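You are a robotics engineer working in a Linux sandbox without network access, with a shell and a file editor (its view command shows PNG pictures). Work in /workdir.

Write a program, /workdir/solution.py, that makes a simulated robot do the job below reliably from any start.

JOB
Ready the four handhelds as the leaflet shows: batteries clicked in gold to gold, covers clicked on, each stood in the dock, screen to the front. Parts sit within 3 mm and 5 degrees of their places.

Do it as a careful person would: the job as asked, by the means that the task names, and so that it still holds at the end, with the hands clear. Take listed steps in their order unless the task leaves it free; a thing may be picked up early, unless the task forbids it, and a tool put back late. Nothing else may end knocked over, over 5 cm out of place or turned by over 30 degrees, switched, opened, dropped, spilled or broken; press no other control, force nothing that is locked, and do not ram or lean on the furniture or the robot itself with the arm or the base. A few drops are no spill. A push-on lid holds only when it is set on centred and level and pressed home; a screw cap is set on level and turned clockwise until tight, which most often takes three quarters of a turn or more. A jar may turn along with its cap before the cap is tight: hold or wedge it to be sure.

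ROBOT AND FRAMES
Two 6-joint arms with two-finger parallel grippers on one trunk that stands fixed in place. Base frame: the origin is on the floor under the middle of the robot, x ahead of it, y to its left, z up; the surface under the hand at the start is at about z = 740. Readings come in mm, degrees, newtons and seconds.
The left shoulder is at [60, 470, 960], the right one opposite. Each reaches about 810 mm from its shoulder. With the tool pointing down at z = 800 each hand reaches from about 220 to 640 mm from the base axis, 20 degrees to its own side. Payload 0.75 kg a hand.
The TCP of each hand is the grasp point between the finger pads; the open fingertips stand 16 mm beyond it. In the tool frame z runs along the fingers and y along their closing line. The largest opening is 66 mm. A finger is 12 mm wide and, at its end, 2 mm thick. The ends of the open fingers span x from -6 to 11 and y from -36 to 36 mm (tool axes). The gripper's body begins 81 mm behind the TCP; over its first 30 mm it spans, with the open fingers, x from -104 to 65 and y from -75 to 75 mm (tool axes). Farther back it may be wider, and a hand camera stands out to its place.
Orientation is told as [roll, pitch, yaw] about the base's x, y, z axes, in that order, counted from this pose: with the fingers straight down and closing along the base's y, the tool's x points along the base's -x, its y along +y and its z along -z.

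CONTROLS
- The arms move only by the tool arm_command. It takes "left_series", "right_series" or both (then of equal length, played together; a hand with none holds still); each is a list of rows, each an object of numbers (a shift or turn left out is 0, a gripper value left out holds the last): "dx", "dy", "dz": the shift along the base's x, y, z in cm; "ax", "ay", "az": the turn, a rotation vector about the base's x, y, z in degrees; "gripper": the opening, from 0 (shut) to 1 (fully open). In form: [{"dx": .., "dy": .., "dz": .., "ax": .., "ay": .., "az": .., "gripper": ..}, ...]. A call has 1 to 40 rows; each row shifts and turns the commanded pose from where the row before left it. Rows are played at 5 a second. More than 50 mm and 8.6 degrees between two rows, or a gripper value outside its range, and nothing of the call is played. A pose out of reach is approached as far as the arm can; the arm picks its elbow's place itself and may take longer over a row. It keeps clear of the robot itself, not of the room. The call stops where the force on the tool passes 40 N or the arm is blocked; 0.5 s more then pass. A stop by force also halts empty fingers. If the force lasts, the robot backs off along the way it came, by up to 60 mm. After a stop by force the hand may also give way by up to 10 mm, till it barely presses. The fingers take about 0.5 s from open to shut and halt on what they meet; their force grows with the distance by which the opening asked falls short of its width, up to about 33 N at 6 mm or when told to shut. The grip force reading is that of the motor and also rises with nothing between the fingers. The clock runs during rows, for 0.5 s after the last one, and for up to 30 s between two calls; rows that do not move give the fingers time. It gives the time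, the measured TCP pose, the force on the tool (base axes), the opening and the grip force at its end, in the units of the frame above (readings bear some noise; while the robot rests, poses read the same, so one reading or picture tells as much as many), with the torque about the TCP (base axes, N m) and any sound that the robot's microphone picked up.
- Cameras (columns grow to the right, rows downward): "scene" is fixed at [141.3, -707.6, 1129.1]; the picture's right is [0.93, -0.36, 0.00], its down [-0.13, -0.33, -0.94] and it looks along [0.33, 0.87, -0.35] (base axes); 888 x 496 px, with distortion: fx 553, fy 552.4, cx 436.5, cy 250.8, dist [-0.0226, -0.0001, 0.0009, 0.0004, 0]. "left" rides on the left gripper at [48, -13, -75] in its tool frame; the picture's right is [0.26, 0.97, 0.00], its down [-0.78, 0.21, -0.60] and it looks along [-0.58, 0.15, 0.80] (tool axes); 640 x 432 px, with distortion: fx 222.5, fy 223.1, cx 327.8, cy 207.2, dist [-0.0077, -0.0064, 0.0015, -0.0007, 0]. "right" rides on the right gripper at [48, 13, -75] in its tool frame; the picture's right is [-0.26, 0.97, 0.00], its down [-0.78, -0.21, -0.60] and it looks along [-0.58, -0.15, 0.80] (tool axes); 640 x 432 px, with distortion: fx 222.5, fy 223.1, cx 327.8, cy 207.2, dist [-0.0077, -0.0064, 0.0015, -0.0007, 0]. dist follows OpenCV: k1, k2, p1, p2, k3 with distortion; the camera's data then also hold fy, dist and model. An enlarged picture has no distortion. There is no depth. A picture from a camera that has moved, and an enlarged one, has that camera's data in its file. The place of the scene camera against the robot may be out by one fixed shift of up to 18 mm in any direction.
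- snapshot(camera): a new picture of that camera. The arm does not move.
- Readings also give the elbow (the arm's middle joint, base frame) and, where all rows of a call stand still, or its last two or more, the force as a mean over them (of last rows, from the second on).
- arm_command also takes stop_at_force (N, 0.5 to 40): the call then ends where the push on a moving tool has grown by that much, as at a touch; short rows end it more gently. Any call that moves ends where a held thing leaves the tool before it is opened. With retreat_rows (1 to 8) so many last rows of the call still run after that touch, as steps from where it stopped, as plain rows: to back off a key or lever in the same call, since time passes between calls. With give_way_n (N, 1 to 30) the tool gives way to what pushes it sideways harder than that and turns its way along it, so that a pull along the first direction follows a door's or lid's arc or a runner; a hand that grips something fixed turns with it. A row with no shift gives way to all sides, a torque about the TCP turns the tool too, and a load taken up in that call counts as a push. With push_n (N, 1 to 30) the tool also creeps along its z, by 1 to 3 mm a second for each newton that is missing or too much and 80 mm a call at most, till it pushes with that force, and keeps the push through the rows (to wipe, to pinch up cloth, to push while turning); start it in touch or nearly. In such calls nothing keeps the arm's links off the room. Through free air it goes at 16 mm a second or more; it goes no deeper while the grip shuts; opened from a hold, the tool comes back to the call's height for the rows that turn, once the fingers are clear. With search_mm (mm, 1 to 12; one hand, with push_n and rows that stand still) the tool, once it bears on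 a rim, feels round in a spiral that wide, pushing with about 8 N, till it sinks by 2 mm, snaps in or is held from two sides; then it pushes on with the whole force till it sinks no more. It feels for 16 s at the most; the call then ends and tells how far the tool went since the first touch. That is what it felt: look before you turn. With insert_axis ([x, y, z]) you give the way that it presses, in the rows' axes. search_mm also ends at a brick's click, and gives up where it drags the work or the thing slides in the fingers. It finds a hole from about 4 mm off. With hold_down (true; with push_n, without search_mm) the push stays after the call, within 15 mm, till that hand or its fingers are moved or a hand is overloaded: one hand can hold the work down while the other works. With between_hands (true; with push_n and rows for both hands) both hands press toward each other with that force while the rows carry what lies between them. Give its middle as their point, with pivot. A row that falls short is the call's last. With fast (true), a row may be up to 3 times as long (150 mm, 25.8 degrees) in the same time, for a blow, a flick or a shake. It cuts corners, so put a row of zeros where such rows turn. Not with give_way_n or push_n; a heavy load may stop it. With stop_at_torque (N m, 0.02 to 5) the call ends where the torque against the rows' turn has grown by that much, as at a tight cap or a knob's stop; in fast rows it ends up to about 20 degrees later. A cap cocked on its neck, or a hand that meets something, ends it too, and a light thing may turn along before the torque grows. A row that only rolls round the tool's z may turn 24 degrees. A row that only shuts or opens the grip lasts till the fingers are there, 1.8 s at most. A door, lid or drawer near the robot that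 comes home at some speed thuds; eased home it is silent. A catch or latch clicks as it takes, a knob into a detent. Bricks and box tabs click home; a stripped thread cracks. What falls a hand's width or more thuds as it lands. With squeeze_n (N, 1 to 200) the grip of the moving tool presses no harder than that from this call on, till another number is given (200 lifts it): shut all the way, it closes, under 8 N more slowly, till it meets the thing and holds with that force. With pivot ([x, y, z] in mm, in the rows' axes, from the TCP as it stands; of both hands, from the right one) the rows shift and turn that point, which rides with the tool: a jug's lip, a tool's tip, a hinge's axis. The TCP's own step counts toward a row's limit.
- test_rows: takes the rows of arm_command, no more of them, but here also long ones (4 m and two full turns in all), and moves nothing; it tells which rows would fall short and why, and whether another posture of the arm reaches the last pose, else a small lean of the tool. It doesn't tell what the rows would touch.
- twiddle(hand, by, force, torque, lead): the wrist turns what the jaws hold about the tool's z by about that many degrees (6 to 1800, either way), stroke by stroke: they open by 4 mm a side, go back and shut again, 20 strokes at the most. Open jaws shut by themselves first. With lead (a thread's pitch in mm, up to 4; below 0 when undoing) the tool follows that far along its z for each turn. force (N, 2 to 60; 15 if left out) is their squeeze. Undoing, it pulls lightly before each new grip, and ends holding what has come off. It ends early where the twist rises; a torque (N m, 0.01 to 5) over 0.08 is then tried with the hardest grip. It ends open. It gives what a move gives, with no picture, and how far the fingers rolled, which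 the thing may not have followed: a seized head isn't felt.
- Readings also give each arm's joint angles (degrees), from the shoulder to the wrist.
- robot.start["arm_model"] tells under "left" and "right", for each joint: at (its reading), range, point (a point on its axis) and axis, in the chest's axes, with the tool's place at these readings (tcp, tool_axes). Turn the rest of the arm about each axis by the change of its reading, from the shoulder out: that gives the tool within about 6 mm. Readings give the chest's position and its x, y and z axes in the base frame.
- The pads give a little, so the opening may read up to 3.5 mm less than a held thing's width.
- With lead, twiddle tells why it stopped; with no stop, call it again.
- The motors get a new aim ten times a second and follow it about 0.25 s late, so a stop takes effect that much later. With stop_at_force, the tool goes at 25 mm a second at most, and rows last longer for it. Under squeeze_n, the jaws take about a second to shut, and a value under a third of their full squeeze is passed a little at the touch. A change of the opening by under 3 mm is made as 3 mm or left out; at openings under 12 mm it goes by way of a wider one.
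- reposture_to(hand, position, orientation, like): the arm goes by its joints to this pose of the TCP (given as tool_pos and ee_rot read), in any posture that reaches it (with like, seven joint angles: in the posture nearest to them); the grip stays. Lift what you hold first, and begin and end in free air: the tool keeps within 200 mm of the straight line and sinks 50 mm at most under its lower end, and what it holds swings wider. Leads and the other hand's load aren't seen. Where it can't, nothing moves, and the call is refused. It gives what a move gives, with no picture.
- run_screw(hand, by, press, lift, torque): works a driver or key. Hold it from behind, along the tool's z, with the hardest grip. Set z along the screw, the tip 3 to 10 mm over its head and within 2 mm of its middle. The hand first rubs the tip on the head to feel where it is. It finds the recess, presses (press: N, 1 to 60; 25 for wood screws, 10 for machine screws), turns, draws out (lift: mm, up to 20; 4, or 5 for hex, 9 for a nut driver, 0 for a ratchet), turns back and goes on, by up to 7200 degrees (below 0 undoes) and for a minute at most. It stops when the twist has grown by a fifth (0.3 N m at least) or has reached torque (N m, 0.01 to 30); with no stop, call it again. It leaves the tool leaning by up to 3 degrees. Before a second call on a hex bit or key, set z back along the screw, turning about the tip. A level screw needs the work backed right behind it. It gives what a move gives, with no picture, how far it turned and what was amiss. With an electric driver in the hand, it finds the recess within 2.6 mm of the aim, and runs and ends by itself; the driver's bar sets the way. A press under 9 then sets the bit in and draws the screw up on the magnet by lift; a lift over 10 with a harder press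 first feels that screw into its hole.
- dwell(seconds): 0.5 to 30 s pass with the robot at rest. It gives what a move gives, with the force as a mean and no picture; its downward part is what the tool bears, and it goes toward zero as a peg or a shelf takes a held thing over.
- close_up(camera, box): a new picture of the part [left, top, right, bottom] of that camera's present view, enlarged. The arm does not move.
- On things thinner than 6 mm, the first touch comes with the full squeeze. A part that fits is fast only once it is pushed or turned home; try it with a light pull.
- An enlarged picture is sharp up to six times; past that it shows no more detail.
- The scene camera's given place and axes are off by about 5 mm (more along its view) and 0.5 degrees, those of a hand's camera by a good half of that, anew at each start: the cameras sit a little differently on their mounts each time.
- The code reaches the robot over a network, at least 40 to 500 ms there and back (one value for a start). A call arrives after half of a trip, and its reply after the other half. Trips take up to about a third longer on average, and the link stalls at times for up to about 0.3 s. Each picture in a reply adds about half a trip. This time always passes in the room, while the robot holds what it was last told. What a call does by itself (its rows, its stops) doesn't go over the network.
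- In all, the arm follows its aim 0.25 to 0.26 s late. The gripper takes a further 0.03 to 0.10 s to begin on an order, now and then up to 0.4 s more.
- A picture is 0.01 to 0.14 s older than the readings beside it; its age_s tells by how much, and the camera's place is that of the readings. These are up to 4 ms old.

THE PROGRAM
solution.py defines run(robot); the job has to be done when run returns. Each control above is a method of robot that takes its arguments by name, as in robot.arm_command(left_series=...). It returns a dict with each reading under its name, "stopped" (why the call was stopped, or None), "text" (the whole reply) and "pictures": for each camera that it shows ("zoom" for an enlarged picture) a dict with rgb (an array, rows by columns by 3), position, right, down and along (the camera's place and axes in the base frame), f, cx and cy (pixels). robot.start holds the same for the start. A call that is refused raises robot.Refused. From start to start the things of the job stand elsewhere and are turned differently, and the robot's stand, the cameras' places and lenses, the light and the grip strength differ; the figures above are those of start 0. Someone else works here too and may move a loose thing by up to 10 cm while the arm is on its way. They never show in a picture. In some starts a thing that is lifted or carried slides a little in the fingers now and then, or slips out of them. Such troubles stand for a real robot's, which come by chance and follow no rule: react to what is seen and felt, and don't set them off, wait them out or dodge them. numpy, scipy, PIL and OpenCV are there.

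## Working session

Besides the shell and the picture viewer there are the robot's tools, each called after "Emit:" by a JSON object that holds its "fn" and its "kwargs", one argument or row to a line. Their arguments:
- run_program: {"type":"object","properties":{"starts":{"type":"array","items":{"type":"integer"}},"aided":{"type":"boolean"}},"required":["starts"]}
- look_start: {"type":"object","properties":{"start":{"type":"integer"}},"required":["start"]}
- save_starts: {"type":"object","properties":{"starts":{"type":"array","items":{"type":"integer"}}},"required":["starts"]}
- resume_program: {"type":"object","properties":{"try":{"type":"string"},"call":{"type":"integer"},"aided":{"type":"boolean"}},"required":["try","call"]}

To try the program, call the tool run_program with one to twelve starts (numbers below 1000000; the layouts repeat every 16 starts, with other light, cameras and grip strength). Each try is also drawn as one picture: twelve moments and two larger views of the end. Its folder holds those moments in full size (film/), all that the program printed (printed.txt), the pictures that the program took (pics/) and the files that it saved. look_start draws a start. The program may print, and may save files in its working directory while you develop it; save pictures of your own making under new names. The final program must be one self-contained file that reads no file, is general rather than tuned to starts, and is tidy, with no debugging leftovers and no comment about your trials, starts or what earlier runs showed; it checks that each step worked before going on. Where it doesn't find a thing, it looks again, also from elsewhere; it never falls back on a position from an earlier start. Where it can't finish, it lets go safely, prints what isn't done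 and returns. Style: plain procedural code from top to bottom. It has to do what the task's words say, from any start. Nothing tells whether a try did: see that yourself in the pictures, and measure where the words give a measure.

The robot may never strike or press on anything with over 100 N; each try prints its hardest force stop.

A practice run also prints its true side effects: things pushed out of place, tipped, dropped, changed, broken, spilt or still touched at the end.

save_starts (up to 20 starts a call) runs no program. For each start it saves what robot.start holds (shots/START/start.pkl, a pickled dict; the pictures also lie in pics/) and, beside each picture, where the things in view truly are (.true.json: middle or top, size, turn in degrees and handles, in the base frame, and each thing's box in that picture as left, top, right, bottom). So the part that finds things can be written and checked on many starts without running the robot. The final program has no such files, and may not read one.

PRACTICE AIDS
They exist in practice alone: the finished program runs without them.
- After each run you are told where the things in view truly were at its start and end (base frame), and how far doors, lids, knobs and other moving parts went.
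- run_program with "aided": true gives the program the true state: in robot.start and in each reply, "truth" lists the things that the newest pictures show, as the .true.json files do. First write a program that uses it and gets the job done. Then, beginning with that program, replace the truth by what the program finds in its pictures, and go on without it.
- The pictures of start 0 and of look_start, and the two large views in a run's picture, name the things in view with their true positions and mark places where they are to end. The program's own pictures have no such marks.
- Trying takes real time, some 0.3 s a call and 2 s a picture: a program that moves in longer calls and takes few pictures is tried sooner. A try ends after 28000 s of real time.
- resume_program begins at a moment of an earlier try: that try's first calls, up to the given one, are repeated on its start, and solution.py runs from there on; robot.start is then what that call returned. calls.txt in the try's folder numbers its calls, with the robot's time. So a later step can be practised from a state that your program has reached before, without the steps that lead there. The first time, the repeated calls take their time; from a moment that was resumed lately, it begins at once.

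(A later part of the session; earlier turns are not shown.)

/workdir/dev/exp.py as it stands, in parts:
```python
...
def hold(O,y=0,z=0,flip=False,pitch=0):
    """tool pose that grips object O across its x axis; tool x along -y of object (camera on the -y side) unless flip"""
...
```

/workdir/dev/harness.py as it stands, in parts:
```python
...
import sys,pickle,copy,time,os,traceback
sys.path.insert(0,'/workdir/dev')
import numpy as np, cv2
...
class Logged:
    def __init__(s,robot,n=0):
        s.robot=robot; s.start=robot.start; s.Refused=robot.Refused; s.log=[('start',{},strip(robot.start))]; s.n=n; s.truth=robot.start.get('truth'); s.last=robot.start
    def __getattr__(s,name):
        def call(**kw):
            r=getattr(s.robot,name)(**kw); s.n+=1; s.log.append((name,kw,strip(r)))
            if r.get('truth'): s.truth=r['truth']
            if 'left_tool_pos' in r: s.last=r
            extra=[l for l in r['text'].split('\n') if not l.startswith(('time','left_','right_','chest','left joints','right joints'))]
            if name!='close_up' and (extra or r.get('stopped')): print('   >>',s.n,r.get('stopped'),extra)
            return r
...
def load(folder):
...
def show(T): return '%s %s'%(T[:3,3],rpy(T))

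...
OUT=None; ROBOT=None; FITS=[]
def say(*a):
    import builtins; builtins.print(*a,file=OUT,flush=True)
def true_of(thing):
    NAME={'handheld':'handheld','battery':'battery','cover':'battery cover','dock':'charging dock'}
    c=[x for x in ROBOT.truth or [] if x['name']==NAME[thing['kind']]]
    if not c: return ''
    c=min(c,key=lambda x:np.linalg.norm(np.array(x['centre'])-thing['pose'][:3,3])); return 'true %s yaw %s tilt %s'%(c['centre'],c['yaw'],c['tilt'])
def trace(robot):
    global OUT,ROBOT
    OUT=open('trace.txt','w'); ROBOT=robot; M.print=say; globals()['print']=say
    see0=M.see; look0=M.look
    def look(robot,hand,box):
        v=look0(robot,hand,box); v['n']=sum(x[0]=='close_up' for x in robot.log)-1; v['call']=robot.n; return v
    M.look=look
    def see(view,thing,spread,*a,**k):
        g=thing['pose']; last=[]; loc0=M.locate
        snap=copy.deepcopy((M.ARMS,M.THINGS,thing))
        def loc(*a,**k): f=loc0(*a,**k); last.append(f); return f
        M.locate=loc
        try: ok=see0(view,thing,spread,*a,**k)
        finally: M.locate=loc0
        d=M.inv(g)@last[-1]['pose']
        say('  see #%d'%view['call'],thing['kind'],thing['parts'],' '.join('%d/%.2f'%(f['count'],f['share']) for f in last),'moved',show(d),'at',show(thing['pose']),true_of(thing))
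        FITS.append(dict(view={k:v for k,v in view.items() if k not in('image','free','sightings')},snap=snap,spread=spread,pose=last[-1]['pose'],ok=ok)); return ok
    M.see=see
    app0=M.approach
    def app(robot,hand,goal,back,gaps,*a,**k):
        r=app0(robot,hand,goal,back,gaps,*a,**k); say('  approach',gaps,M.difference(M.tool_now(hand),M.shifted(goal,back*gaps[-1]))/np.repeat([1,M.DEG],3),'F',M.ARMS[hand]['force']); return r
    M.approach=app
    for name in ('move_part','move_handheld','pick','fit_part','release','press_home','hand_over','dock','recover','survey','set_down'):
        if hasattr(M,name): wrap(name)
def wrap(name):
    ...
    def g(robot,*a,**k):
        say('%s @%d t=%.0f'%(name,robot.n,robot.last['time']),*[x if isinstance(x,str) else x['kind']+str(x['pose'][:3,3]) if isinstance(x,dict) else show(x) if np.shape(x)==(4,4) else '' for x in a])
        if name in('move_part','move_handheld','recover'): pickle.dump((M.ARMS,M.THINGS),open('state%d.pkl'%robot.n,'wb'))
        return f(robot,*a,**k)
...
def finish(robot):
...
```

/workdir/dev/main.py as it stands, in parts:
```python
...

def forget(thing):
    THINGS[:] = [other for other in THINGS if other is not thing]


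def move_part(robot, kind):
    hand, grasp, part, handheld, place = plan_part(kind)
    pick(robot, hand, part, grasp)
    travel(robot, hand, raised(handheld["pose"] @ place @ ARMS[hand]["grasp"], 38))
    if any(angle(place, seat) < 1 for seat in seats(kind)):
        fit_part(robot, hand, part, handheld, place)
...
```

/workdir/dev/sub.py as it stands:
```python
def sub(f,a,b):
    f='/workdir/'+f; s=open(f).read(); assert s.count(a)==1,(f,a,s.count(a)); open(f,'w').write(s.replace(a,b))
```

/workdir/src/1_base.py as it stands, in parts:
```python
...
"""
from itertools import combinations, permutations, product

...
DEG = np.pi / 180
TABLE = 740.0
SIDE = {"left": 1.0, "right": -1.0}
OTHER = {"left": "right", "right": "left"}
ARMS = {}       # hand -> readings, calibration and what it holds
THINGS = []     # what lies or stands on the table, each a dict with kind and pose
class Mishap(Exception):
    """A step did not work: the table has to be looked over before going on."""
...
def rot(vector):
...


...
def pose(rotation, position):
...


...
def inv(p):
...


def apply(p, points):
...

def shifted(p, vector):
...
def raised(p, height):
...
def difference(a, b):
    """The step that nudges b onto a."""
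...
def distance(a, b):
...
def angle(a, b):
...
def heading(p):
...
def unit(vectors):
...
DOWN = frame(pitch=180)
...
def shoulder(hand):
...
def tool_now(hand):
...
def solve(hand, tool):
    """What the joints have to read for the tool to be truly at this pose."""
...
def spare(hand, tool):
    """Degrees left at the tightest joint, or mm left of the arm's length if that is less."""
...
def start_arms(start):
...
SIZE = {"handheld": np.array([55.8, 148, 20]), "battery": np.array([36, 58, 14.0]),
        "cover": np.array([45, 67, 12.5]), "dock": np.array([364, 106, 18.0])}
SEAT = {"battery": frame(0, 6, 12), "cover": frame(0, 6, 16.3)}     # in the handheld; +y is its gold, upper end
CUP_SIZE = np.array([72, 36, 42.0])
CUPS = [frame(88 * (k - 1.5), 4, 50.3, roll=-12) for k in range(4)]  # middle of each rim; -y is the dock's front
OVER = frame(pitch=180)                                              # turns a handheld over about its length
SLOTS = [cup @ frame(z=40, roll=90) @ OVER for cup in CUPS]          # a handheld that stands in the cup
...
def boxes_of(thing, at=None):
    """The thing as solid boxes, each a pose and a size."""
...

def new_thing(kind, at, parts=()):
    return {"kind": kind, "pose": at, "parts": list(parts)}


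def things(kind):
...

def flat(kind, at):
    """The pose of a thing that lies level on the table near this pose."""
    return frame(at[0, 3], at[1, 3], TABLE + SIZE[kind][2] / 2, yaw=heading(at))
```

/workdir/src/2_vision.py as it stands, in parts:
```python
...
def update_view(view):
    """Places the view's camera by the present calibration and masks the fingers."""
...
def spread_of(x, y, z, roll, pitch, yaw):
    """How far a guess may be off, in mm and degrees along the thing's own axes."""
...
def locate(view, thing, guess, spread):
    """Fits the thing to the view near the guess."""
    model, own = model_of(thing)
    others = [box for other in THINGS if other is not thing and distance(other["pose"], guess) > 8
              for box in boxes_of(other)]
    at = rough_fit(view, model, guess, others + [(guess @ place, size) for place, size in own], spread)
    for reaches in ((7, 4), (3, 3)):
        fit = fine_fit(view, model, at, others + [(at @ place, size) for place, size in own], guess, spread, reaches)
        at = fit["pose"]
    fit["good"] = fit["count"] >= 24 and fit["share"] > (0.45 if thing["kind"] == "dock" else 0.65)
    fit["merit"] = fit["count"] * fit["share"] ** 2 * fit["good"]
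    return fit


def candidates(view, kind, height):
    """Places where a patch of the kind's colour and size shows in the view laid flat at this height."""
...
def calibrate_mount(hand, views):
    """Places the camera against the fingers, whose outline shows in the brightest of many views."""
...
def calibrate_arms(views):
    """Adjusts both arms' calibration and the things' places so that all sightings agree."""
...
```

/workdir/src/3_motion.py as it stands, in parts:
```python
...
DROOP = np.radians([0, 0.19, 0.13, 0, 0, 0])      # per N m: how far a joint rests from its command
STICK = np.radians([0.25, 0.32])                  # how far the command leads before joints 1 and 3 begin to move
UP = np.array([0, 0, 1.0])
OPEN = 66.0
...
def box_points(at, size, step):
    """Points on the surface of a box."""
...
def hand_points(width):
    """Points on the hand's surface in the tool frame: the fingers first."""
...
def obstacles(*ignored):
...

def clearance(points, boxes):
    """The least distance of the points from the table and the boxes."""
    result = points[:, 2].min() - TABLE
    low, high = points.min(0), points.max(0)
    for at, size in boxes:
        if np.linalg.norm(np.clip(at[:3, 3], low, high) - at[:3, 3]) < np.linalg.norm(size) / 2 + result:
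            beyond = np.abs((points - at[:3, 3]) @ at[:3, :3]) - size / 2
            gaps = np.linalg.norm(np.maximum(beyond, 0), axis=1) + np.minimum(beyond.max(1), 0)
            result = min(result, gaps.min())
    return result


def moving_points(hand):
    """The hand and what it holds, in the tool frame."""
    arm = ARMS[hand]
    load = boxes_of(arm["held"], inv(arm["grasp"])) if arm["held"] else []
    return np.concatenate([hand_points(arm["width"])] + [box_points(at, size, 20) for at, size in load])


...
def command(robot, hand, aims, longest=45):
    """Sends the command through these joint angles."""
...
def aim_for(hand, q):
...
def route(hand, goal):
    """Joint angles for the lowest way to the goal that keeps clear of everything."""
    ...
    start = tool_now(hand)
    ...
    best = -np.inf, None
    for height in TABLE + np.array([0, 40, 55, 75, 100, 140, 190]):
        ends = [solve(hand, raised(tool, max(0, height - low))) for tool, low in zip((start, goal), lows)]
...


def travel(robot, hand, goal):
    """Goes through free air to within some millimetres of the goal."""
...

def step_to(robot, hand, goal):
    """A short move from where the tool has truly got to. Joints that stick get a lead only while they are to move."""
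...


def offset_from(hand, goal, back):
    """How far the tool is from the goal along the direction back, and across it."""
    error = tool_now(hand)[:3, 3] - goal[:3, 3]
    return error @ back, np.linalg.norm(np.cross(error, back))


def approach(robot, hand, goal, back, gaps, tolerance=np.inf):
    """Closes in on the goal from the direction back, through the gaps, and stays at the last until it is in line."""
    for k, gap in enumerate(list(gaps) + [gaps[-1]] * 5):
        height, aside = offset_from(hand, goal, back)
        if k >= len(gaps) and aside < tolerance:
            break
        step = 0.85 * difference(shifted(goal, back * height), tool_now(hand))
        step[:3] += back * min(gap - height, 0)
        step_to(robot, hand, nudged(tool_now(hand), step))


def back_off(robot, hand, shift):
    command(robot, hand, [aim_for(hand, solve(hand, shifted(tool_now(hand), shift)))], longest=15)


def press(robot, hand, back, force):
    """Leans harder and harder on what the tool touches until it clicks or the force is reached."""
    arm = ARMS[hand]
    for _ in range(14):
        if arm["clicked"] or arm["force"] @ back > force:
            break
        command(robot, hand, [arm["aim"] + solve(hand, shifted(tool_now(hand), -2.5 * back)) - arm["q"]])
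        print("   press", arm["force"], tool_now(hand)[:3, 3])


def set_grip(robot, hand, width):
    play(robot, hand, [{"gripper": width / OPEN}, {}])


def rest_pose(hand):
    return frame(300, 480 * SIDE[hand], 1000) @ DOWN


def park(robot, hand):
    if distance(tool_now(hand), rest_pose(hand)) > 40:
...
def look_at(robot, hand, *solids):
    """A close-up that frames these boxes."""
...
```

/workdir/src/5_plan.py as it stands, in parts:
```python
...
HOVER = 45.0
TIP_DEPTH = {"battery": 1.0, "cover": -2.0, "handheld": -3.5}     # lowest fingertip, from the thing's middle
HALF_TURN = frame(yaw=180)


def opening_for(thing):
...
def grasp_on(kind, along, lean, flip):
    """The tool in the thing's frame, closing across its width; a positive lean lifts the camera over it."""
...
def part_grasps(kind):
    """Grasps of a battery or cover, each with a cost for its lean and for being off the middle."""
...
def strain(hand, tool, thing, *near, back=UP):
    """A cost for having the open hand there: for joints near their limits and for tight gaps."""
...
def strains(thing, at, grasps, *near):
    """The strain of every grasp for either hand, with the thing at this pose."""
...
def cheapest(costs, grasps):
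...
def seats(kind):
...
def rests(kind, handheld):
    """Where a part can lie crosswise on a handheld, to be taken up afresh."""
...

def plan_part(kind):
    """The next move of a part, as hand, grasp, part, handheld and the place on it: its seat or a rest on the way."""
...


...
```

```bash
cd /workdir && mkdir -p old && cp -r src old/src_a && python3 - <<'E'
import sys,re; sys.path.insert(0,'dev')
from sub import sub
s=open('src/3_motion.py').read()
a=s.index('def step_to'); b=s.index('def set_grip')
s=s[:a]+'''def offset_from(hand, goal, back):
    """How far the tool is from the goal along the direction back, and across it."""
    error = tool_now(hand)[:3, 3] - goal[:3, 3]
    return error @ back, np.linalg.norm(np.cross(error, back))


def approach(robot, hand, goal, back, gap, stride=12.0):
    """Closes in on the goal from the direction back, up to the gap, and steers the soft arm into line on the way.

    Tells whether it got there without meeting anything.
    """
    arm = ARMS[hand]
    for _ in range(20):
        height = offset_from(hand, goal, back)[0]
        if height < gap + 1 or arm["force"] @ back > 13:
            break
        level = solve(hand, shifted(goal, back * height))
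        ahead = solve(hand, shifted(goal, back * (height - np.clip((height - gap + 2) / 2.5, 2, stride))))
        error = level - arm["q"]
        change = ahead - level + error * np.clip(offset_from(hand, goal, back)[1], 0.4, 0.75)
        aim, way = arm["aim"] + change, np.clip(change[0] / (0.15 * DEG), -1, 1)
        aim[0] = arm["q"][0] + change[0] + way * max((arm["aim"] - arm["q"])[0] * np.sign(way), STICK)
        command(robot, hand, [aim], longest=25)
    return offset_from(hand, goal, back)[0] < gap + 2.5


def push(robot, hand, shift):
    """Moves the command on from where it is, so that the arm keeps the load that it bears."""
    arm = ARMS[hand]
    command(robot, hand, [arm["aim"] + solve(hand, shifted(tool_now(hand), shift)) - arm["q"]], longest=8)


def back_off(robot, hand, shift):
    command(robot, hand, [aim_for(hand, solve(hand, shifted(tool_now(hand), shift)))], longest=15)


def press(robot, hand, back, force):
    """Goes on in short steps until something clicks or pushes back with the force."""
    arm = ARMS[hand]
    for _ in range(16):
        if arm["clicked"] or arm["force"] @ back > force:
            break
        push(robot, hand, -2.5 * back)


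'''+s[b:]
s=s.replace('''STICK = np.radians([0.25, 0.32])                  # how far the command leads before joints 1 and 3 begin to move''','''STICK = 0.25 * DEG                                # how far the command leads before the first joint begins to move''')
s=s.replace('''    for height in TABLE + np.array([0, 40, 55, 75, 100, 140, 190]):''','''    for height in TABLE + np.array([45, 60, 80, 105, 140, 200]):''')
open('src/3_motion.py','w').write(s)

sub('src/1_base.py','''def new_thing(kind, at, parts=()):
    return {"kind": kind, "pose": at, "parts": list(parts)}
''','''def new_thing(kind, at, parts=(), slot=None):
    """A handheld may have parts and stand in a slot of the dock; a loose part may lie on a handheld."""
    return {"kind": kind, "pose": at, "parts": list(parts), "slot": slot, "on": None}
''')
sub('src/1_base.py','''def flat(kind, at):
    """The pose of a thing that lies level on the table near this pose."""
    return frame(at[0, 3], at[1, 3], TABLE + SIZE[kind][2] / 2, yaw=heading(at))
''','''def forget(thing):
    THINGS[:] = [other for other in THINGS if other is not thing]


def flat(thing, at):
    """The pose of the thing when it lies level on the table near this pose, with the same face up."""
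    level = frame(at[0, 3], at[1, 3], yaw=np.arctan2(-at[0, 1], at[1, 1]) / DEG, pitch=180 * (at[2, 2] < 0))
    return raised(level, TABLE - min(place[2, 3] - size[2] / 2 for place, size in boxes_of(thing, level)))
''')
sub('src/2_vision.py','''(0.45 if thing["kind"] == "dock" else 0.65)''','''(0.45 if thing["kind"] == "dock" or thing["on"] else 0.65)''')
sub('src/1_base.py','''OVER = frame(pitch=180) ''','''HALF_TURN = frame(yaw=180)
OVER = frame(pitch=180) ''')
sub('src/1_base.py','''SEAT = {''','''PARTS = ["battery", "cover"]
SEAT = {''')
E
cat > src/4_survey.py <<'E'
# ---------------------------------------------------------------- looking the table over

SURVEY_BOX = [60, 0, 580, 310]
SURVEY = [(270, 500, 1000, 0, 0, 0), (450, 500, 990, 0, 0, -30), (430, 330, 970, 0, 15, -75), (300, 300, 930, -20, 0, 35),
          (270, 130, 980, 0, 0, 0), (430, 110, 960, 0, -30, -10), (330, 40, 930, 0, -25, -150)]
SECOND_SURVEY = [(360, 620, 960, 0, 0, 20), (540, 540, 960, 0, -25, 0), (540, 300, 980, 0, -35, 0), (420, 220, 930, 0, 0, 90),
                 (340, 90, 900, 0, 0, 0), (360, 200, 910, 0, 0, -100), (350, 420, 910, 0, 0, -140)]
COUNT = {"dock": 1, "handheld": 4, "battery": 4, "cover": 4}
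LEVEL = spread_of(7, 7, 2, 0.7, 0.7, 6)
ANYHOW = spread_of(8, 8, 10, 14, 14, 8)


def take_views(robot, poses):
    views = []
    for hand, s in SIDE.items():
        park(robot, OTHER[hand])
        set_grip(robot, hand, OPEN)
        for x, y, z, roll, pitch, yaw in poses:
            tool = frame(x, s * y, z, s * roll, pitch, s * yaw) @ DOWN
            while clearance(apply(tool, hand_points(OPEN)), obstacles()) < 30:
                tool = raised(tool, 15)
            travel(robot, hand, tool)
            views.append(look(robot, hand, SURVEY_BOX))
    return views


def lacking(kind):
    """How many of the kind are neither found loose nor known to be fitted."""
    return COUNT[kind] - sum(kind in [thing["kind"]] + thing["parts"] for thing in THINGS)


def postures(kind, at, stage):
    """The ways in which a thing may lie at this place; handhelds have at most so many parts as the stage says."""
    if kind == "handheld":
        forms = [(frame(), PARTS[:count]) for count in range(stage + 1)] + [(OVER, PARTS)] * (stage == len(PARTS))
    else:
        forms = [(frame(), [])]
    return [new_thing(kind, at @ turn @ face, parts) for face, parts in forms
            for turn in (frame(), HALF_TURN)[:1 if kind == "cover" else 2]]


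def sighting_of(view, thing, fit):
    return {"thing": thing, "local": inv(view["camera"]) @ fit["pose"], "info": fit["info"], "merit": fit["merit"]}


def gather(views, radius):
    """Makes one thing of the sightings that lie within the radius of a better one."""
    THINGS.clear()
    for view, sighting in sorted([(v, s) for v in views for s in v["sightings"]], key=lambda pair: -pair[1]["merit"]):
        kind = sighting["thing"]["kind"]
        seen = flat(sighting["thing"], view["camera"] @ sighting["local"])
        near = [thing for thing in things(kind) if distance(thing["pose"], seen) < radius]
        if not near:
            THINGS.append(new_thing(kind, seen))
        sighting["thing"] = (near or THINGS[-1:])[0]
        if angle(sighting["thing"]["pose"], seen) > 90:
            sighting["local"] = sighting["local"] @ HALF_TURN


def calibrate_roughly(views):
    """A first calibration of the arms, by the small things that show in several views."""
    for hand in SIDE:
        calibrate_mount(hand, [view for view in views if view["hand"] == hand])
    for view in views:
        update_view(view)
        view["sightings"] = []
        for kind in ["handheld"] + PARTS:
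            for guess in candidates(view, kind, TABLE + SIZE[kind][2]):
                thing, fit = max(((thing, locate(view, thing, thing["pose"], spread_of(6, 6, 10, 2.5, 2.5, 6)))
                                  for thing in postures(kind, guess, 0)), key=lambda pair: pair[1]["merit"])
                view["sightings"] += [sighting_of(view, thing, fit)] if fit["good"] else []
    for radius in (0, 35, 25):
        gather(views, radius)
        calibrate_arms(views)


def is_new(thing):
    """Whether one of its kind is lacking and nothing that is known fills its middle."""
    known = [other for other in THINGS if thing["slot"] is None or other["kind"] != "dock"]
    return lacking(thing["kind"]) > 0 and clearance(thing["pose"][None, :3, 3], [
        box for other in known for box in boxes_of(other)]) > 0


def accept(views, supposed):
    """Tries the supposed things on all views and keeps those that are borne out best."""
    trials = [(thing, [locate(view, thing, thing["pose"], spread_of(3, 3, 2, 0.5, 0.5, 1.5)) for view in views])
              for thing in supposed if is_new(thing)]
    for thing, fits in sorted(trials, key=lambda trial: -sum(fit["merit"] for fit in trial[1])):
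        best = max(fits, key=lambda fit: fit["merit"])
        if best["merit"] > 30 and is_new(thing):
            THINGS.append(thing)
            thing["pose"] = best["pose"] if thing["on"] or thing["slot"] is not None else flat(thing, best["pose"])
            for view, fit in zip(views, fits):
                view["sightings"] += [sighting_of(view, thing, fit)] if fit["good"] else []


def suppose(views, kind, stage, lift, spread):
    """Things that fit the patches of the kind's colour which nothing known accounts for."""
    found = []
    for view in views:
        for guess in candidates(view, kind, TABLE + SIZE[kind][2] + lift):
            for thing in filter(is_new, postures(kind, guess, stage)):
                fit = locate(view, thing, raised(flat(thing, thing["pose"]), lift), spread * (1 + (kind == "dock")))
                found += [(fit["merit"], dict(thing, pose=fit["pose"]))] if fit["good"] else []
    supposed = []
    for _, thing in sorted(found, key=lambda pair: -pair[0]):
        if not any(distance(thing["pose"], other["pose"]) < 5 and angle(thing["pose"], other["pose"]) < 8
                   and thing["parts"] == other["parts"] for other in supposed):
            supposed.append(thing)
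    return supposed[:12]


def find_things(views, expected):
    """Looks for each thing where it is expected, then level on the table, then askew or on top of another."""
    stage = max([0] + [len(thing["parts"]) for thing in expected])
    THINGS.clear()
    for view in views:
        view["sightings"] = []
    for kind in COUNT:
        accept(views, [thing for thing in expected if thing["kind"] == kind and thing["slot"] is None])
        if kind == "handheld" and stage == len(PARTS):
            accept(views, [new_thing(kind, dock["pose"] @ slot, PARTS, k)
                           for dock in things("dock") for k, slot in enumerate(SLOTS)])
        if lacking(kind):
            accept(views, suppose(views, kind, stage, 0, LEVEL))
    for kind in ["handheld"] + PARTS:
        if lacking(kind) and THINGS:
            supposed = suppose(views, kind, stage, 10, ANYHOW) + suppose(views, kind, stage, 24, ANYHOW)
            for thing in supposed:
                thing["on"] = min(THINGS, key=lambda other: clearance(thing["pose"][None, :3, 3] + UP, boxes_of(other)))
            accept(views, supposed)


def survey(robot, first=False):
    """Finds all things afresh, from further places too if one is lacking."""
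    views = take_views(robot, SURVEY)
    if first:
        calibrate_roughly(views)
    expected = [other for thing in THINGS for other in (postures(thing["kind"], thing["pose"], 0) if first else [thing])]
    find_things(views, expected)
    if any(lacking(kind) for kind in COUNT):
        views += take_views(robot, SECOND_SURVEY)
        find_things(views, expected)
    if first:
        calibrate_arms(views)


E
python3 - <<'E'
s=open('/workdir/src/5_plan.py').read()
s=s.replace('HALF_TURN = frame(yaw=180)\n','')
a=s.index('def plan_part')
s=s[:a]+'''def needing(kind):
    return [handheld for handheld in things("handheld") if handheld["parts"] == PARTS[:PARTS.index(kind)]]


def plan_part(kind):
    """The next move of a part, as hand, grasp, part, handheld and the place on it: its seat or a rest on the way."""
    grasps, parts, needy = part_grasps(kind), things(kind), needing(kind)
    takes = [strains(part, part["pose"], grasps, part["on"]) for part in parts]
    puts = [[(strains(parts[0], handheld["pose"] @ seat, grasps, handheld), handheld, seat) for seat in seats(kind)]
            for handheld in needy]
    stops = [(strains(parts[0], handheld["pose"] @ rest, grasps, handheld), handheld, rest)
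             for handheld in things("handheld") for rest in rests(kind, handheld)
             if not any(part["on"] is handheld for part in parts)]
    moves = {}
    for (i, part), j in product(enumerate(parts), range(len(needy))):
        options = []
        for put, handheld, seat in puts[j]:
            cost, hand, grasp = cheapest(takes[i] + put, grasps)
            options.append((cost, (hand, grasp, part, handheld, seat)))
            for stop, other, rest in stops:
                cost, hand, grasp = cheapest(takes[i] + stop, grasps)
                cost += (0.5 * (stop + put).min() + 6 + 6 * (kind not in other["parts"]) + 50 * (other is handheld)
                         + 200 * bool(part["on"]))
                options.append((cost, (hand, grasp, part, other, rest)))
        moves[i, j] = min(options, key=lambda option: option[0])
    count = min(len(parts), len(needy))
    pairs = min((list(zip(some, others)) for some in permutations(range(len(parts)), count)
                 for others in combinations(range(len(needy)), count)),
                key=lambda pairs: sum(min(moves[pair][0], 1000) for pair in pairs))
    cost, move = min((moves[pair] for pair in pairs), key=lambda option: option[0] - 100 * bool(option[1][2]["on"]))
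    return move if np.isfinite(cost) else None


def is_free(thing, at, margin):
    return clearance(raised_points(thing, at), obstacles(thing), floor=-np.inf) > margin


def raised_points(thing, at):
    return box_points(at, SIZE[thing["kind"]], 15)


def fingertips_on(kind, grasp):
    """The pose of a grasp, raised until the shut fingertips stand on the part's top."""
    return raised(grasp, SIZE[kind][2] / 2 - TIP_DEPTH[kind])


def plan_drag(kind):
    """A part that cannot be grasped, and how a hand's shut fingertips can slide it to where it can."""
    grasps, options = part_grasps(kind), []
    for part, hand in product(things(kind), SIDE):
        if np.isfinite(strains(part, part["pose"], grasps, part["on"]).min()):
            continue
        inward = (shoulder(hand) - part["pose"][:3, 3]) * [1, 1, 0]
        facing = frame(*part["pose"][:3, 3], yaw=np.arctan2(inward[1], inward[0]) / DEG + 90)
        touches = [facing @ fingertips_on(kind, grasp) for grasp, _ in grasps[:len(grasps) // 3]]
        touch = min(touches, key=lambda tool: strain(hand, tool, part))
        for length, turn in product((50, 80, 120), (0, 30, -30, 60, -60, 90, -90, 135, -135, 180)):
            shift = rot([0, 0, turn * DEG]) @ unit(inward) * length
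            cost = strain(hand, touch, part) + strain(hand, shifted(touch, shift), part) + length / 20
            if np.isfinite(cost) and all(is_free(part, shifted(part["pose"], shift * share), 20 * share - 5)
                                         for share in (0.25, 0.5, 0.75, 1)):
                cost += strains(part, flat(part, shifted(part["pose"], shift)), grasps).min()
                options.append((cost, (hand, part, inv(part["pose"]) @ touch, shift)))
    cost, drag = min(options, key=lambda option: option[0], default=(np.inf, None))
    return drag if np.isfinite(cost) else None


def free_spots(thing, near):
    """Poses on the table that leave room around the thing, with its present face up; the nearest come first."""
    now = flat(thing, near)
    places = [frame(x, y, now[2, 3]) for x in range(270, 571, 25) for y in range(-550, 551, 25)] + [pose(np.eye(3), now[:3, 3])]
    for place, turn in sorted(product(places, range(-180, 180, 30)),
                              key=lambda spot: distance(spot[0], now) + abs(spot[1]) / 2):
        at = place @ frame(yaw=turn) @ pose(now[:3, :3], [0, 0, 0])
        if is_free(thing, at, 22):
            yield at


def handheld_grasps(alongs, leans, flips):
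    """Grasps of a handheld from its back and from its screen, each with a cost."""
    return [(face @ grasp_on("handheld", along, lean, flip), (lean / 14) ** 2 + abs(along - alongs[0]) / 5)
            for face in (frame(), OVER) for along in alongs for lean in leans for flip in flips]


LIFTING = handheld_grasps((0, -15), (0, -12, 12, -24, 24, 34), (False, True))
DOCKING = handheld_grasps((48,), (0, -10, -20, -30), (True,))     # near the upper end, with the camera above it
INSERTION = 62.0


def face_of(grasp):
    """1 for a grasp from the back, -1 for one from the screen."""
    return -np.sign(grasp[2, 2])


def slot_strains(handheld, slot):
    """The strain of every docking grasp for either hand in this slot."""
    at = things("dock")[0]["pose"] @ slot
    return np.array([[strain(hand, at @ grasp, handheld, back=at[:3, 1] * INSERTION / HOVER) + cost / 2
                      if spare(hand, at @ grasp @ frame(z=-HOVER)) > 3 else np.inf
                      for grasp, cost in DOCKING] for hand in SIDE])


def plan_meeting(giver, given, taken, handheld):
    """Where a handheld can pass from one grasp to another, upright between the hands."""
    s, options = SIDE[giver], []
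    for x, y, z, turn, tilt, roll in product((330, 390), (0, -50, 50), (915, 960), (0, -15, 15), (0, 15, 30), (0, -45, 45)):
        at = frame(x, y, z, yaw=turn) @ frame(roll=90 + s * tilt) @ frame(pitch=180 * (s * face_of(given) > 0))
        at = at @ frame(yaw=roll)
        tools = [(hand, at @ grasp @ frame(z=-gap)) for hand, grasp in ((giver, given), (OTHER[giver], taken))
                 for gap in (0, 70)]
        room = min(spare(hand, tool) for hand, tool in tools)
        options.append((max(0, 26 - room) + (z - 915 + abs(roll) + abs(y) / 2 + abs(turn)) / 25, room, at, tools))
    for _, room, at, tools in sorted(options, key=lambda option: option[0]):
        if room > 10 and all(clearance(apply(tool, hand_points(OPEN)), obstacles(handheld)) > 22 for _, tool in tools):
            return at
    raise Mishap("the hands cannot meet")


def ways_to_dock(handheld, at, puts):
    """From this pose to each slot: the cost, the hand and grasp that pick up and, if another, the grasp that docks."""
    direct, lifts, ways = strains(handheld, at, DOCKING, handheld["on"]), strains(handheld, at, LIFTING, handheld["on"]), []
    underside = np.array([0 if face_of(grasp) * at[2, 2] < 0 else np.inf for grasp, _ in DOCKING])
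    for slot, put in puts.items():
        ways.append((*cheapest(direct + put, DOCKING), None, handheld, slot))
        for hand, lift, take in zip(SIDE, lifts, put[::-1] + underside):
            ways.append((lift.min() + take.min() + 5, hand, LIFTING[lift.argmin()][0], DOCKING[take.argmin()][0],
                         handheld, slot))
    return ways


def undocked():
    return [handheld for handheld in things("handheld") if handheld["parts"] == PARTS and handheld["slot"] is None]


def plan_handheld():
    """The next move of a handheld: hand, grasp, the other hand's grasp, handheld, and a slot or a spot on the way."""
    taken = [handheld["slot"] for handheld in things("handheld")]
    puts = {k: slot_strains(undocked()[0], slot) for k, slot in enumerate(SLOTS) if k not in taken}
    ways = [way for handheld in undocked() for way in ways_to_dock(handheld, handheld["pose"], puts)]
    if min(way[0] for way in ways) > 30:
        for handheld in undocked():
            lifts = strains(handheld, handheld["pose"], LIFTING, handheld["on"])
            for spot in islice(free_spots(handheld, pose(handheld["pose"][:3, :3], [330, 0, 0])), 0, 600, 7):
                cost, hand, grasp = cheapest(lifts + strains(handheld, spot, LIFTING), LIFTING)
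                if cost < 30:
                    cost += min(way[0] for way in ways_to_dock(handheld, spot, puts)) + 15
                    ways.append((cost, hand, grasp, None, handheld, spot))
    cost, *way = min(ways, key=lambda way: way[0])
    if not np.isfinite(cost):
        raise Mishap("no handheld can be brought to the dock")
    return way


'''
s=s.replace('''    return clearance(raised_points(thing, at), obstacles(thing), floor=-np.inf) > margin


def raised_points(thing, at):
    return box_points(at, SIZE[thing["kind"]], 15)
''','''    return gap_between(box_points(at, SIZE[thing["kind"]], 15), obstacles(thing)) > margin
''')
open('/workdir/src/5_plan.py','w').write(s)
import sys; sys.path.insert(0,'/workdir/dev')
from sub import sub
sub('src/3_motion.py','''def clearance(points, boxes):
    """The least distance of the points from the table and the boxes."""
    result = points[:, 2].min() - TABLE
    low''','''def gap_between(points, boxes, result=200.0):
    """The least distance of the points from the boxes, unless the given result is less."""
    low''')
sub('src/3_motion.py','''def moving_points''','''def clearance(points, boxes):
    return gap_between(points, boxes, points[:, 2].min() - TABLE)


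def moving_points''')
sub('src/1_base.py','combinations, permutations','combinations, islice, permutations')
sub('src/4_survey.py','''    return lacking(thing["kind"]) > 0 and clearance(thing["pose"][None, :3, 3], [
        box for other in known for box in boxes_of(other)]) > 0''','''    boxes = [box for other in known for box in boxes_of(other)]
    return lacking(thing["kind"]) > 0 and gap_between(thing["pose"][None, :3, 3], boxes) > 0''')
sub('src/4_survey.py','clearance(thing["pose"][None, :3, 3] + UP, boxes_of(other))','gap_between(thing["pose"][None, :3, 3], boxes_of(other))')
E
cat > src/6_steps.py <<'E'
# ---------------------------------------------------------------- handling things

ON_TABLE = spread_of(5, 5, 3, 0.7, 0.7, 4)
NEARLY = spread_of(2, 2, 1.5, 0.5, 0.5, 1.5)
IN_FINGERS = spread_of(1.5, 3, 2.5, 5, 2, 2)
FROM_AFAR = spread_of(7, 7, 7, 2.5, 2.5, 2.5)      # for a thing that was last seen in another posture of the arms
RIM = {"battery": 5.0, "cover": 9.0}               # how far above its seat a part rests that has missed it
AIMS = [(0, 0), (0, 0), (0.7, 0.7), (-0.7, -0.7), (0.7, -0.7), (-0.7, 0.7), (0, 0)]


def see(view, thing, spread):
    """Corrects the thing's pose from the view; tells whether it was found."""
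    fit = locate(view, thing, thing["pose"], spread)
    if not fit["good"]:
        fit = locate(view, thing, thing["pose"], spread * 2.5)
    if fit["good"]:
        thing["pose"] = fit["pose"]
        for hand, arm in ARMS.items():
            if arm["held"] is thing:
                arm["grasp"] = inv(thing["pose"]) @ tool_now(hand)
    return fit["good"]


def inspect(robot, hand, thing=None, spread=None):
    """Looks at what the hand holds and at another thing, and corrects their poses."""
    sought = [pair for pair in ((ARMS[hand]["held"], IN_FINGERS), (thing, spread)) if pair[0]]
    view = look_at(robot, hand, *[boxes_of(thing)[0] for thing, _ in sought])
    for thing, spread in sought:
        if not see(view, thing, spread):
            raise Mishap(f"the {thing['kind']} is not where it was")


def reach(robot, hand, goal, back, gap):
    if not approach(robot, hand, goal, back, gap):
        raise Mishap(f"something is in the way of the {hand} hand")


def holds(hand, thing):
    return abs(ARMS[hand]["width"] - SIZE[thing["kind"]][0] + 1) < 4


def close_on(robot, hand, thing):
    set_grip(robot, hand, 0)
    if not holds(hand, thing):
        set_grip(robot, hand, opening_for(thing))
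        raise Mishap(f"the {hand} hand did not get hold of the {thing['kind']}")
    ARMS[hand].update(held=thing, grasp=inv(thing["pose"]) @ tool_now(hand))


def pick(robot, hand, thing, grasp):
    park(robot, OTHER[hand])
    set_grip(robot, hand, opening_for(thing))
    travel(robot, hand, raised(thing["pose"] @ grasp, HOVER))
    for spread, gap in ((ON_TABLE, 22), (NEARLY, 0)):
        inspect(robot, hand, thing, spread)
        reach(robot, hand, thing["pose"] @ grasp, UP, gap)
    close_on(robot, hand, thing)
    thing.update(on=None, origin=thing["pose"])
    back_off(robot, hand, UP * 35)
    inspect(robot, hand)


def let_go(robot, hand, back):
    """Eases the push, opens and draws back."""
    arm = ARMS[hand]
    back_off(robot, hand, np.zeros(3))
    thing, arm["held"] = arm["held"], None
    set_grip(robot, hand, opening_for(thing))
    back_off(robot, hand, back * HOVER)


def lower(robot, hand, at):
    """Lowers what the hand holds until it rests; tells whether that is at this pose."""
    ARMS[hand]["clicked"] = False
    goal = at @ ARMS[hand]["grasp"]
    if approach(robot, hand, goal, UP, 2):
        press(robot, hand, UP, 6)
    return offset_from(hand, goal, UP)[0] < 4


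def set_down(robot, hand, spots):
    """Lays what the hand holds on the first of the spots that it reaches and finds empty."""
    arm = ARMS[hand]
    thing = arm["held"]
    for spot in islice((spot for spot in spots if strain(hand, spot @ arm["grasp"], thing) < 12), 4):
        travel(robot, hand, raised(spot @ arm["grasp"], HOVER))
        if lower(robot, hand, spot):
            let_go(robot, hand, UP)
            thing["pose"] = flat(thing, thing["pose"])
            return
        back_off(robot, hand, UP * HOVER)
    raise Mishap(f"there is no place to lay the {thing['kind']} down")


def touch(robot, hand, goal, force):
    """Presses down with the shut fingertips."""
    set_grip(robot, hand, 0)
    approach(robot, hand, goal, UP, 2)
    press(robot, hand, UP, force)


def drag(robot, hand, part, tool, shift):
    park(robot, OTHER[hand])
    set_grip(robot, hand, OPEN)
    travel(robot, hand, raised(part["pose"] @ tool, HOVER))
    inspect(robot, hand, part, ON_TABLE)
    ARMS[hand]["clicked"] = False
    touch(robot, hand, part["pose"] @ tool, 7)
    push(robot, hand, shift)
    part.update(pose=flat(part, shifted(part["pose"], shift)), on=None)
    back_off(robot, hand, UP * HOVER)
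    set_grip(robot, hand, OPEN)
    inspect(robot, hand, part, ON_TABLE * 2)


def bring(robot, hand, handheld, place, gap):
    """Brings the held part over a place on the handheld, to within the gap; gives the tool's pose at the place."""
    for spread, left in ((ON_TABLE, 10), (NEARLY, 0)):
        inspect(robot, hand, handheld, spread)
        goal = handheld["pose"] @ place @ ARMS[hand]["grasp"]
        if spare(hand, goal) < 1:
            raise Mishap(f"the {hand} hand cannot reach the handheld")
        approach(robot, hand, goal, UP, gap + left, stride=6)
    return goal


def fit_part(robot, hand, part, handheld, seat):
    """Lowers the part into its seat, anew if it lands on the rim, and presses it until it clicks."""
    arm, kind = ARMS[hand], part["kind"]
    arm["clicked"] = False
    for x, y in AIMS:
        goal = bring(robot, hand, handheld, seat @ frame(x, y), RIM[kind] + 2)
        press(robot, hand, UP, 9)
        if arm["clicked"] or offset_from(hand, goal, UP)[0] < RIM[kind] / 2:
            break
        back_off(robot, hand, UP * 32)
    else:
        raise Mishap(f"the {kind} does not go into its seat")
    press(robot, hand, UP, 30)
    part["on"] = handheld
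    if arm["clicked"]:
        fitted(part)
    let_go(robot, hand, UP)
    if not arm["clicked"]:
        inspect(robot, hand, part, ON_TABLE)
        attitude = pose(arm["grasp"][:3, :3], [0, 0, SIZE[kind][2] / 2])
        touch(robot, hand, part["pose"] @ attitude @ frame(-3, 0, -16), 33)
        if arm["clicked"]:
            fitted(part)
        back_off(robot, hand, UP * HOVER)
        set_grip(robot, hand, OPEN)
    inspect(robot, hand, handheld, ON_TABLE)


def fitted(part):
    forget(part)
    part["on"]["parts"].append(part["kind"])


def move_part(robot, kind):
    """Takes one part a step further: into its seat, to a rest on the way there, or to where it can be grasped."""
    move = plan_part(kind)
    if not move:
        pull = plan_drag(kind)
        if not pull:
            raise Mishap(f"no {kind} can be brought to a handheld")
        return drag(robot, *pull)
    hand, grasp, part, handheld, place = move
    pick(robot, hand, part, grasp)
    travel(robot, hand, raised(handheld["pose"] @ place @ ARMS[hand]["grasp"], 42))
    if any(angle(place, seat) < 1 for seat in seats(kind)):
        fit_part(robot, hand, part, handheld, place)
    else:
        bring(robot, hand, handheld, place, 3)
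        lower(robot, hand, handheld["pose"] @ place)
        part["on"] = handheld
        let_go(robot, hand, UP)


def hand_over(robot, giver, grasp):
    """The other hand takes the handheld by this grasp."""
    taker, handheld = OTHER[giver], ARMS[giver]["held"]
    travel(robot, giver, plan_meeting(giver, ARMS[giver]["grasp"], grasp, handheld) @ ARMS[giver]["grasp"])
    set_grip(robot, taker, OPEN)
    travel(robot, taker, handheld["pose"] @ grasp @ frame(z=-68))
    for spread, gap in ((FROM_AFAR, 36), (NEARLY, 0)):
        inspect(robot, taker, handheld, spread)
        goal = handheld["pose"] @ grasp
        reach(robot, taker, goal, -goal[:3, 2], gap)
    close_on(robot, taker, handheld)
    let_go(robot, giver, -tool_now(giver)[:3, 2])
    park(robot, giver)
    inspect(robot, taker)


def stands_in(handheld, slot, shift, turn):
    place = things("dock")[0]["pose"] @ SLOTS[slot]
    return distance(handheld["pose"], place) < shift and angle(handheld["pose"], place) < turn


def dock(robot, hand, slot):
    """Slides the held handheld down the rear wall of a cup, against which it then leans."""
    arm, handheld, base = ARMS[hand], ARMS[hand]["held"], things("dock")[0]
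    place = SLOTS[slot] @ frame(0, -74, 1.8, roll=-2.5) @ frame(0, 74)
    up = (base["pose"] @ SLOTS[slot])[:3, 1]
    travel(robot, hand, shifted(base["pose"] @ place @ arm["grasp"], up * (INSERTION + 10)))
    arm["clicked"] = False
    for _ in range(4):
        for spread, gap in ((FROM_AFAR, 46), (NEARLY, 2)):
            inspect(robot, hand, base, spread)
            approach(robot, hand, base["pose"] @ place @ arm["grasp"], up, gap, stride=8)
        press(robot, hand, up, 6)
        inspect(robot, hand, base, NEARLY)
        if stands_in(handheld, slot, 5, 7):
            break
        back_off(robot, hand, up * (INSERTION + 5 - offset_from(hand, base["pose"] @ place @ arm["grasp"], up)[0]))
    else:
        raise Mishap("the handheld does not go into the dock")
    handheld["slot"] = slot
    let_go(robot, hand, -tool_now(hand)[:3, 2])
    handheld["pose"] = base["pose"] @ SLOTS[slot]
    view = look_at(robot, hand, boxes_of(handheld)[0], boxes_of(base)[1 + slot])
    if not (see(view, base, NEARLY) and see(view, handheld, NEARLY * 2) and stands_in(handheld, slot, 4, 5)):
        raise Mishap("the handheld does not stand properly in the dock")


def move_handheld(robot):
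    """Takes one handheld a step further: into the dock, or to a spot from which it can be docked."""
    hand, grasp, other_grasp, handheld, target = plan_handheld()
    pick(robot, hand, handheld, grasp)
    if other_grasp is not None:
        hand_over(robot, hand, other_grasp)
        hand = OTHER[hand]
    if isinstance(target, int):
        dock(robot, hand, target)
    else:
        set_down(robot, hand, [target])


# ---------------------------------------------------------------- the job

def withdraw(robot):
    """Gets both hands clear, and lays down what they still hold."""
    for hand, arm in sorted(ARMS.items(), key=lambda item: bool(item[1]["held"])):
        if arm["held"]:
            set_grip(robot, hand, 0)
        if arm["held"] and not holds(hand, arm["held"]):
            arm["held"] = None
        thing = arm["held"]
        if not thing:
            if clearance(apply(tool_now(hand), moving_points(hand)), obstacles()) < 25:
                back_off(robot, hand, -tool_now(hand)[:3, 2] * HOVER)
            park(robot, hand)
            continue
        if clearance(apply(tool_now(hand), moving_points(hand)), obstacles(thing)) < 15:
            back_off(robot, hand, (thing["pose"][:3, 1] if thing["pose"][2, 1] > 0.8 else UP) * HOVER)
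        face = pose(thing["origin"][:3, :3], thing["origin"][:3, 3])
        set_down(robot, hand, free_spots(thing, face if face[2, 2] * face_of(arm["grasp"]) > 0 else face @ OVER))


def work(robot):
    """Goes on with the job for as long as there is something to be done."""
    for kind in PARTS:
        while things(kind) and needing(kind):
            move_part(robot, kind)
    while undocked() and things("dock"):
        move_handheld(robot)


def docked():
    return sum(handheld["slot"] is not None for handheld in things("handheld"))


def run(robot):
    start_arms(robot.start)
    calibrated = False
    for _ in range(ROUNDS):
        try:
            withdraw(robot) if calibrated else None
            survey(robot, first=not calibrated)
            calibrated = True
            if docked() == COUNT["handheld"]:
                break
            work(robot)
        except Mishap as mishap:
            print(f"Looking the table over again: {mishap}.")
    for hand in SIDE:
        park(robot, hand)


ROUNDS = 6
E
python3 dev/build.py; cat > solution.py <<'E'
import sys; sys.path.insert(0,'/workdir/dev')
from harness import *
import harness as H
def run(robot):
    robot=Logged(robot); trace(robot)
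    try: M.run(robot); print('docked',M.docked(),'calls',robot.n,'mishaps',H.MISHAPS)
    except Exception: say(traceback.format_exc()); print('failed',robot.n)
    finally: finish(robot)
E
cp solution.py dev/wrap_full.py
python3 - <<'E'
import sys; sys.path.insert(0,'/workdir/dev')
from sub import sub
sub('dev/harness.py','''    import builtins; builtins.print(*a,file=OUT,flush=True)''','''    import builtins; builtins.print(*a,file=OUT,flush=True)
    if str(a[0]).startswith('Looking'): MISHAPS.append('%d:%s'%(ROBOT.n,a[0][30:]))
MISHAPS=[]''')
sub('dev/harness.py','''say('  approach',gaps,M.difference(M.tool_now(hand),M.shifted(goal,back*gaps[-1]))/np.repeat([1,M.DEG],3),'F',M.ARMS[hand]['force']); return r
    M.approach=app
''','''say('  approach @%d'%robot.n,gaps,r,M.difference(M.tool_now(hand),M.shifted(goal,back*gaps))/np.repeat([1,M.DEG],3),'F',M.ARMS[hand]['force']); LAST[0]=goal; return r
    M.approach=app
    LAST=[None]; press0=M.press
    def press(robot,hand,back,force):
        press0(robot,hand,back,force); say('  press @%d'%robot.n,force,M.tool_now(hand)[:3,3]-LAST[0][:3,3],'F',M.ARMS[hand]['force'],M.ARMS[hand]['clicked'])
    M.press=press
    find0=M.find_things
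    def find(*a):
        t0=time.process_time(); find0(*a); say('found in %.0fs'%(time.process_time()-t0),[M.lacking(k) for k in M.COUNT])
        for t in M.THINGS: say('   ',t['kind'],t['parts'],t['slot'],bool(t['on']),show(t['pose']),true_of(t))
    M.find_things=find
    st0=M.stands_in
    def st(h,slot,*a):
        r=st0(h,slot,*a); say('  stands',r,show(M.inv(M.things('dock')[0]['pose']@M.SLOTS[slot])@h['pose'])); return r
    M.stands_in=st
''')
sub('dev/harness.py',"'release','press_home','hand_over','dock','recover','survey','set_down')","'drag','hand_over','dock','withdraw','survey','set_down')")
sub('dev/harness.py',"if name in('move_part','move_handheld','recover')","if name in('move_part','move_handheld','withdraw')")
sub('dev/harness.py',"""            if r.get('truth'): s.truth=r['truth']
""","""            if r.get('truth'): s.truth=r['truth']; s.truths.append((s.n,s.truth))
""")
sub('dev/harness.py',"s.last=robot.start\n","s.last=robot.start; s.truths=[]\n")
sub('dev/harness.py',"c=[x for x in ROBOT.truth or [] if x['name']==NAME[thing['kind']]]","c=[x for n,tr in ROBOT.truths[::-1][:14] for x in tr if x['name']==NAME[thing['kind']] and np.linalg.norm(np.array(x['centre'])-thing['pose'][:3,3])<40][:1]")
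E
cat > dev/p2.py <<'E'
from harness import *
LL=pickle.load(open('/workdir/dev/layouts.pkl','rb'))
KIND={'handheld':'handheld','battery':'battery','battery cover':'cover','charging dock':'dock'}
def setup(s):
    M.start_arms(pickle.load(open('/workdir/shots/0/start.pkl','rb'))); M.THINGS.clear()
    for t in LL[s]:
        if t['name'] in KIND:
            th=M.new_thing(KIND[t['name']],None); th['pose']=M.flat(th,M.frame(*t['centre'],yaw=t['yaw'])); M.THINGS.append(th)
def lean(g): return np.degrees(np.arcsin(g[2,0]))
def play(out):
    for kind in ('battery','cover'):
        while M.things(kind) and len(out)<40:
            mv=M.plan_part(kind)
            if not mv:
                d=M.plan_drag(kind)
                if not d: out.append('STUCK'); return
                out.append('drag%s'%d[3][:2].round()); d[1]['pose']=M.shifted(d[1]['pose'],d[3]); continue
            hand,g,part,hh,place=mv
            seat=abs(place[0,0])>.5
            out.append('%s%s%+.0f'%(hand[0].upper(),'' if seat else '*',lean(g)))
            if seat: hh['parts'].append(kind); M.forget(part)
            else: part['pose']=hh['pose']@place; part['on']=hh
        out.append('|')
    while M.undocked() and len(out)<50:
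        try:
            hand,g,g2,hh,t=M.plan_handheld()
            if g2 is not None: M.plan_meeting(hand,g,g2,hh)
        except M.Mishap as e: out.append('STUCK '+str(e)); return
        if isinstance(t,int): out.append('%s%+.0f%s>%d'%(hand[0].upper(),lean(g),'' if g2 is None else 'h%+.0f'%lean(g2),t)); hh['slot']=t; hh['pose']=M.things('dock')[0]['pose']@M.SLOTS[t]
        else: out.append('%s*%s'%(hand[0].upper(),t[:2,3].round())); hh['pose']=t
if __name__=='__main__':
  for s in map(int,sys.argv[1:]):
    setup(s); out=[]; t0=time.time(); play(out); print(s,*out,'%.0fs'%(time.time()-t0),flush=True)
E
cd dev; (python3 p2.py 0 1 2 3 4 5 6 7 > /tmp/o1 2>&1 &  python3 p2.py 8 9 10 11 12 13 14 15 > /tmp/o2 2>&1; wait); cat /tmp/o1 /tmp/o2
```

```text
1469 lines
0 L-0 L-0 L+10 L+20 | R+10 R*-0 L+10 R*-0 L+10 R*+20 L+10 | L-20>2 L-10>3 L*[345. 100.] L-20>1 R*[ 345. -100.] R-20>0 30s
1 L-0 L+20 L*+20 R-0 L-10 | R+20 R*-0 L-0 R-0 R-20 | R-0h+0>0 L+12h+0>3 R+12h+0>1 L+12h+0>2 11s
2 L-0 L-0 L-0 L*-0 R-0 | R-0 R-10 R*-0 L-0 R*+10 L-0 | R-0h+0>1 R-12h+0>2 L-0h+10>3 L*[330.   0.] R-12h+0>0 18s
3 L-0 L+10 L*-0 R+10 L*-0 R+10 | R-0 R-0 R+10 R*+20 L-0 | R-0h+0>0 L-0h+0>3 R-0h+10>1 L+12h+10>2 10s
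4 L-0 L+20 L*-0 R+20 L*+30 L-0 | R-0 R-10 R*+10 L-0 R*+10 L-0 | L-0h+0>3 R+12h+0>0 L-0h+10>2 L*[330.   0.] R-12h+0>1 17s
5 L-0 L-0 L-10 L*+10 R-0 | R-0 R+10 R*-0 L+10 R*-0 L+10 | L-0h+0>3 R-0h+0>0 L-0h+10>2 R-0h+10>1 11s
6 L-0 L+10 L+20 drag[49.  8.] L*-0 R+10 | R-0 R-0 R-10 R*-0 L+10 | R-0h+0>0 R-0h+0>1 L-0h+10>3 R-12h+10>2 12s
7 L-0 L-0 L*-0 R+10 L*+10 R+10 | R-0 R-0 R-10 R*+10 L-0 | L-0h+0>3 R-0h+0>0 R-0h+0>1 L-12h+20>2 11s
8 L-0 L+10 L-10 STUCK 3s
9 L-0 L-0 L-10 drag[50. -6.] L*-0 R+10 | R-0 R-0 R+10 R*+20 L-0 | L-0h+0>2 R-0h+0>0 L-0h+0>3 R-0h+10>1 12s
10 L-0 L*-0 R+10 L-20 drag[-49.  -7.] L*+10 R-0 | R-0 R+10 R+10 R-20 | L-0h+0>1 R-0h+10>0 L-12h+0>2 R*[295.   0.] L-0h+0>3 18s
11 L-0 L-0 L-0 L*-10 R-0 | R-0 R-0 R*-0 L-10 R*+10 L-10 | L-0h+0>3 R-0h+0>0 R-0h+0>1 L-0h+20>2 12s
12 L-0 L-0 L+10 L-28 | R-0 R*-0 L+30 R*-10 L+30 drag[  -7. -120.] R*+20 L+30 | R+12h+0>1 L*[320. -25.] R-0h+0>0 L*[295.   0.] R-0h+10>2 STUCK no handheld can be brought to the dock 46s
13 L-0 L+10 L*-0 R+10 L*+10 R+10 | R-0 R-0 R+20 R*+20 L-0 | L-0h+0>3 R-0h+10>0 L+12h+10>2 STUCK no handheld can be brought to the dock 16s
14 L-0 L-0 L-20 L-0 | R-0 R*-0 L+20 R*-0 L+20 R-20 | L-0h+0>3 R-0h+0>0 R-12h+0>1 L-0h+10>2 11s
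15 L-10 L-0 L-10 L*+20 R+10 | R-0 R-0 R*+20 L-0 R+30 | L-0h+0>2 L-0h+0>3 R-0h+0>0 R+12h+10>1 10s
```

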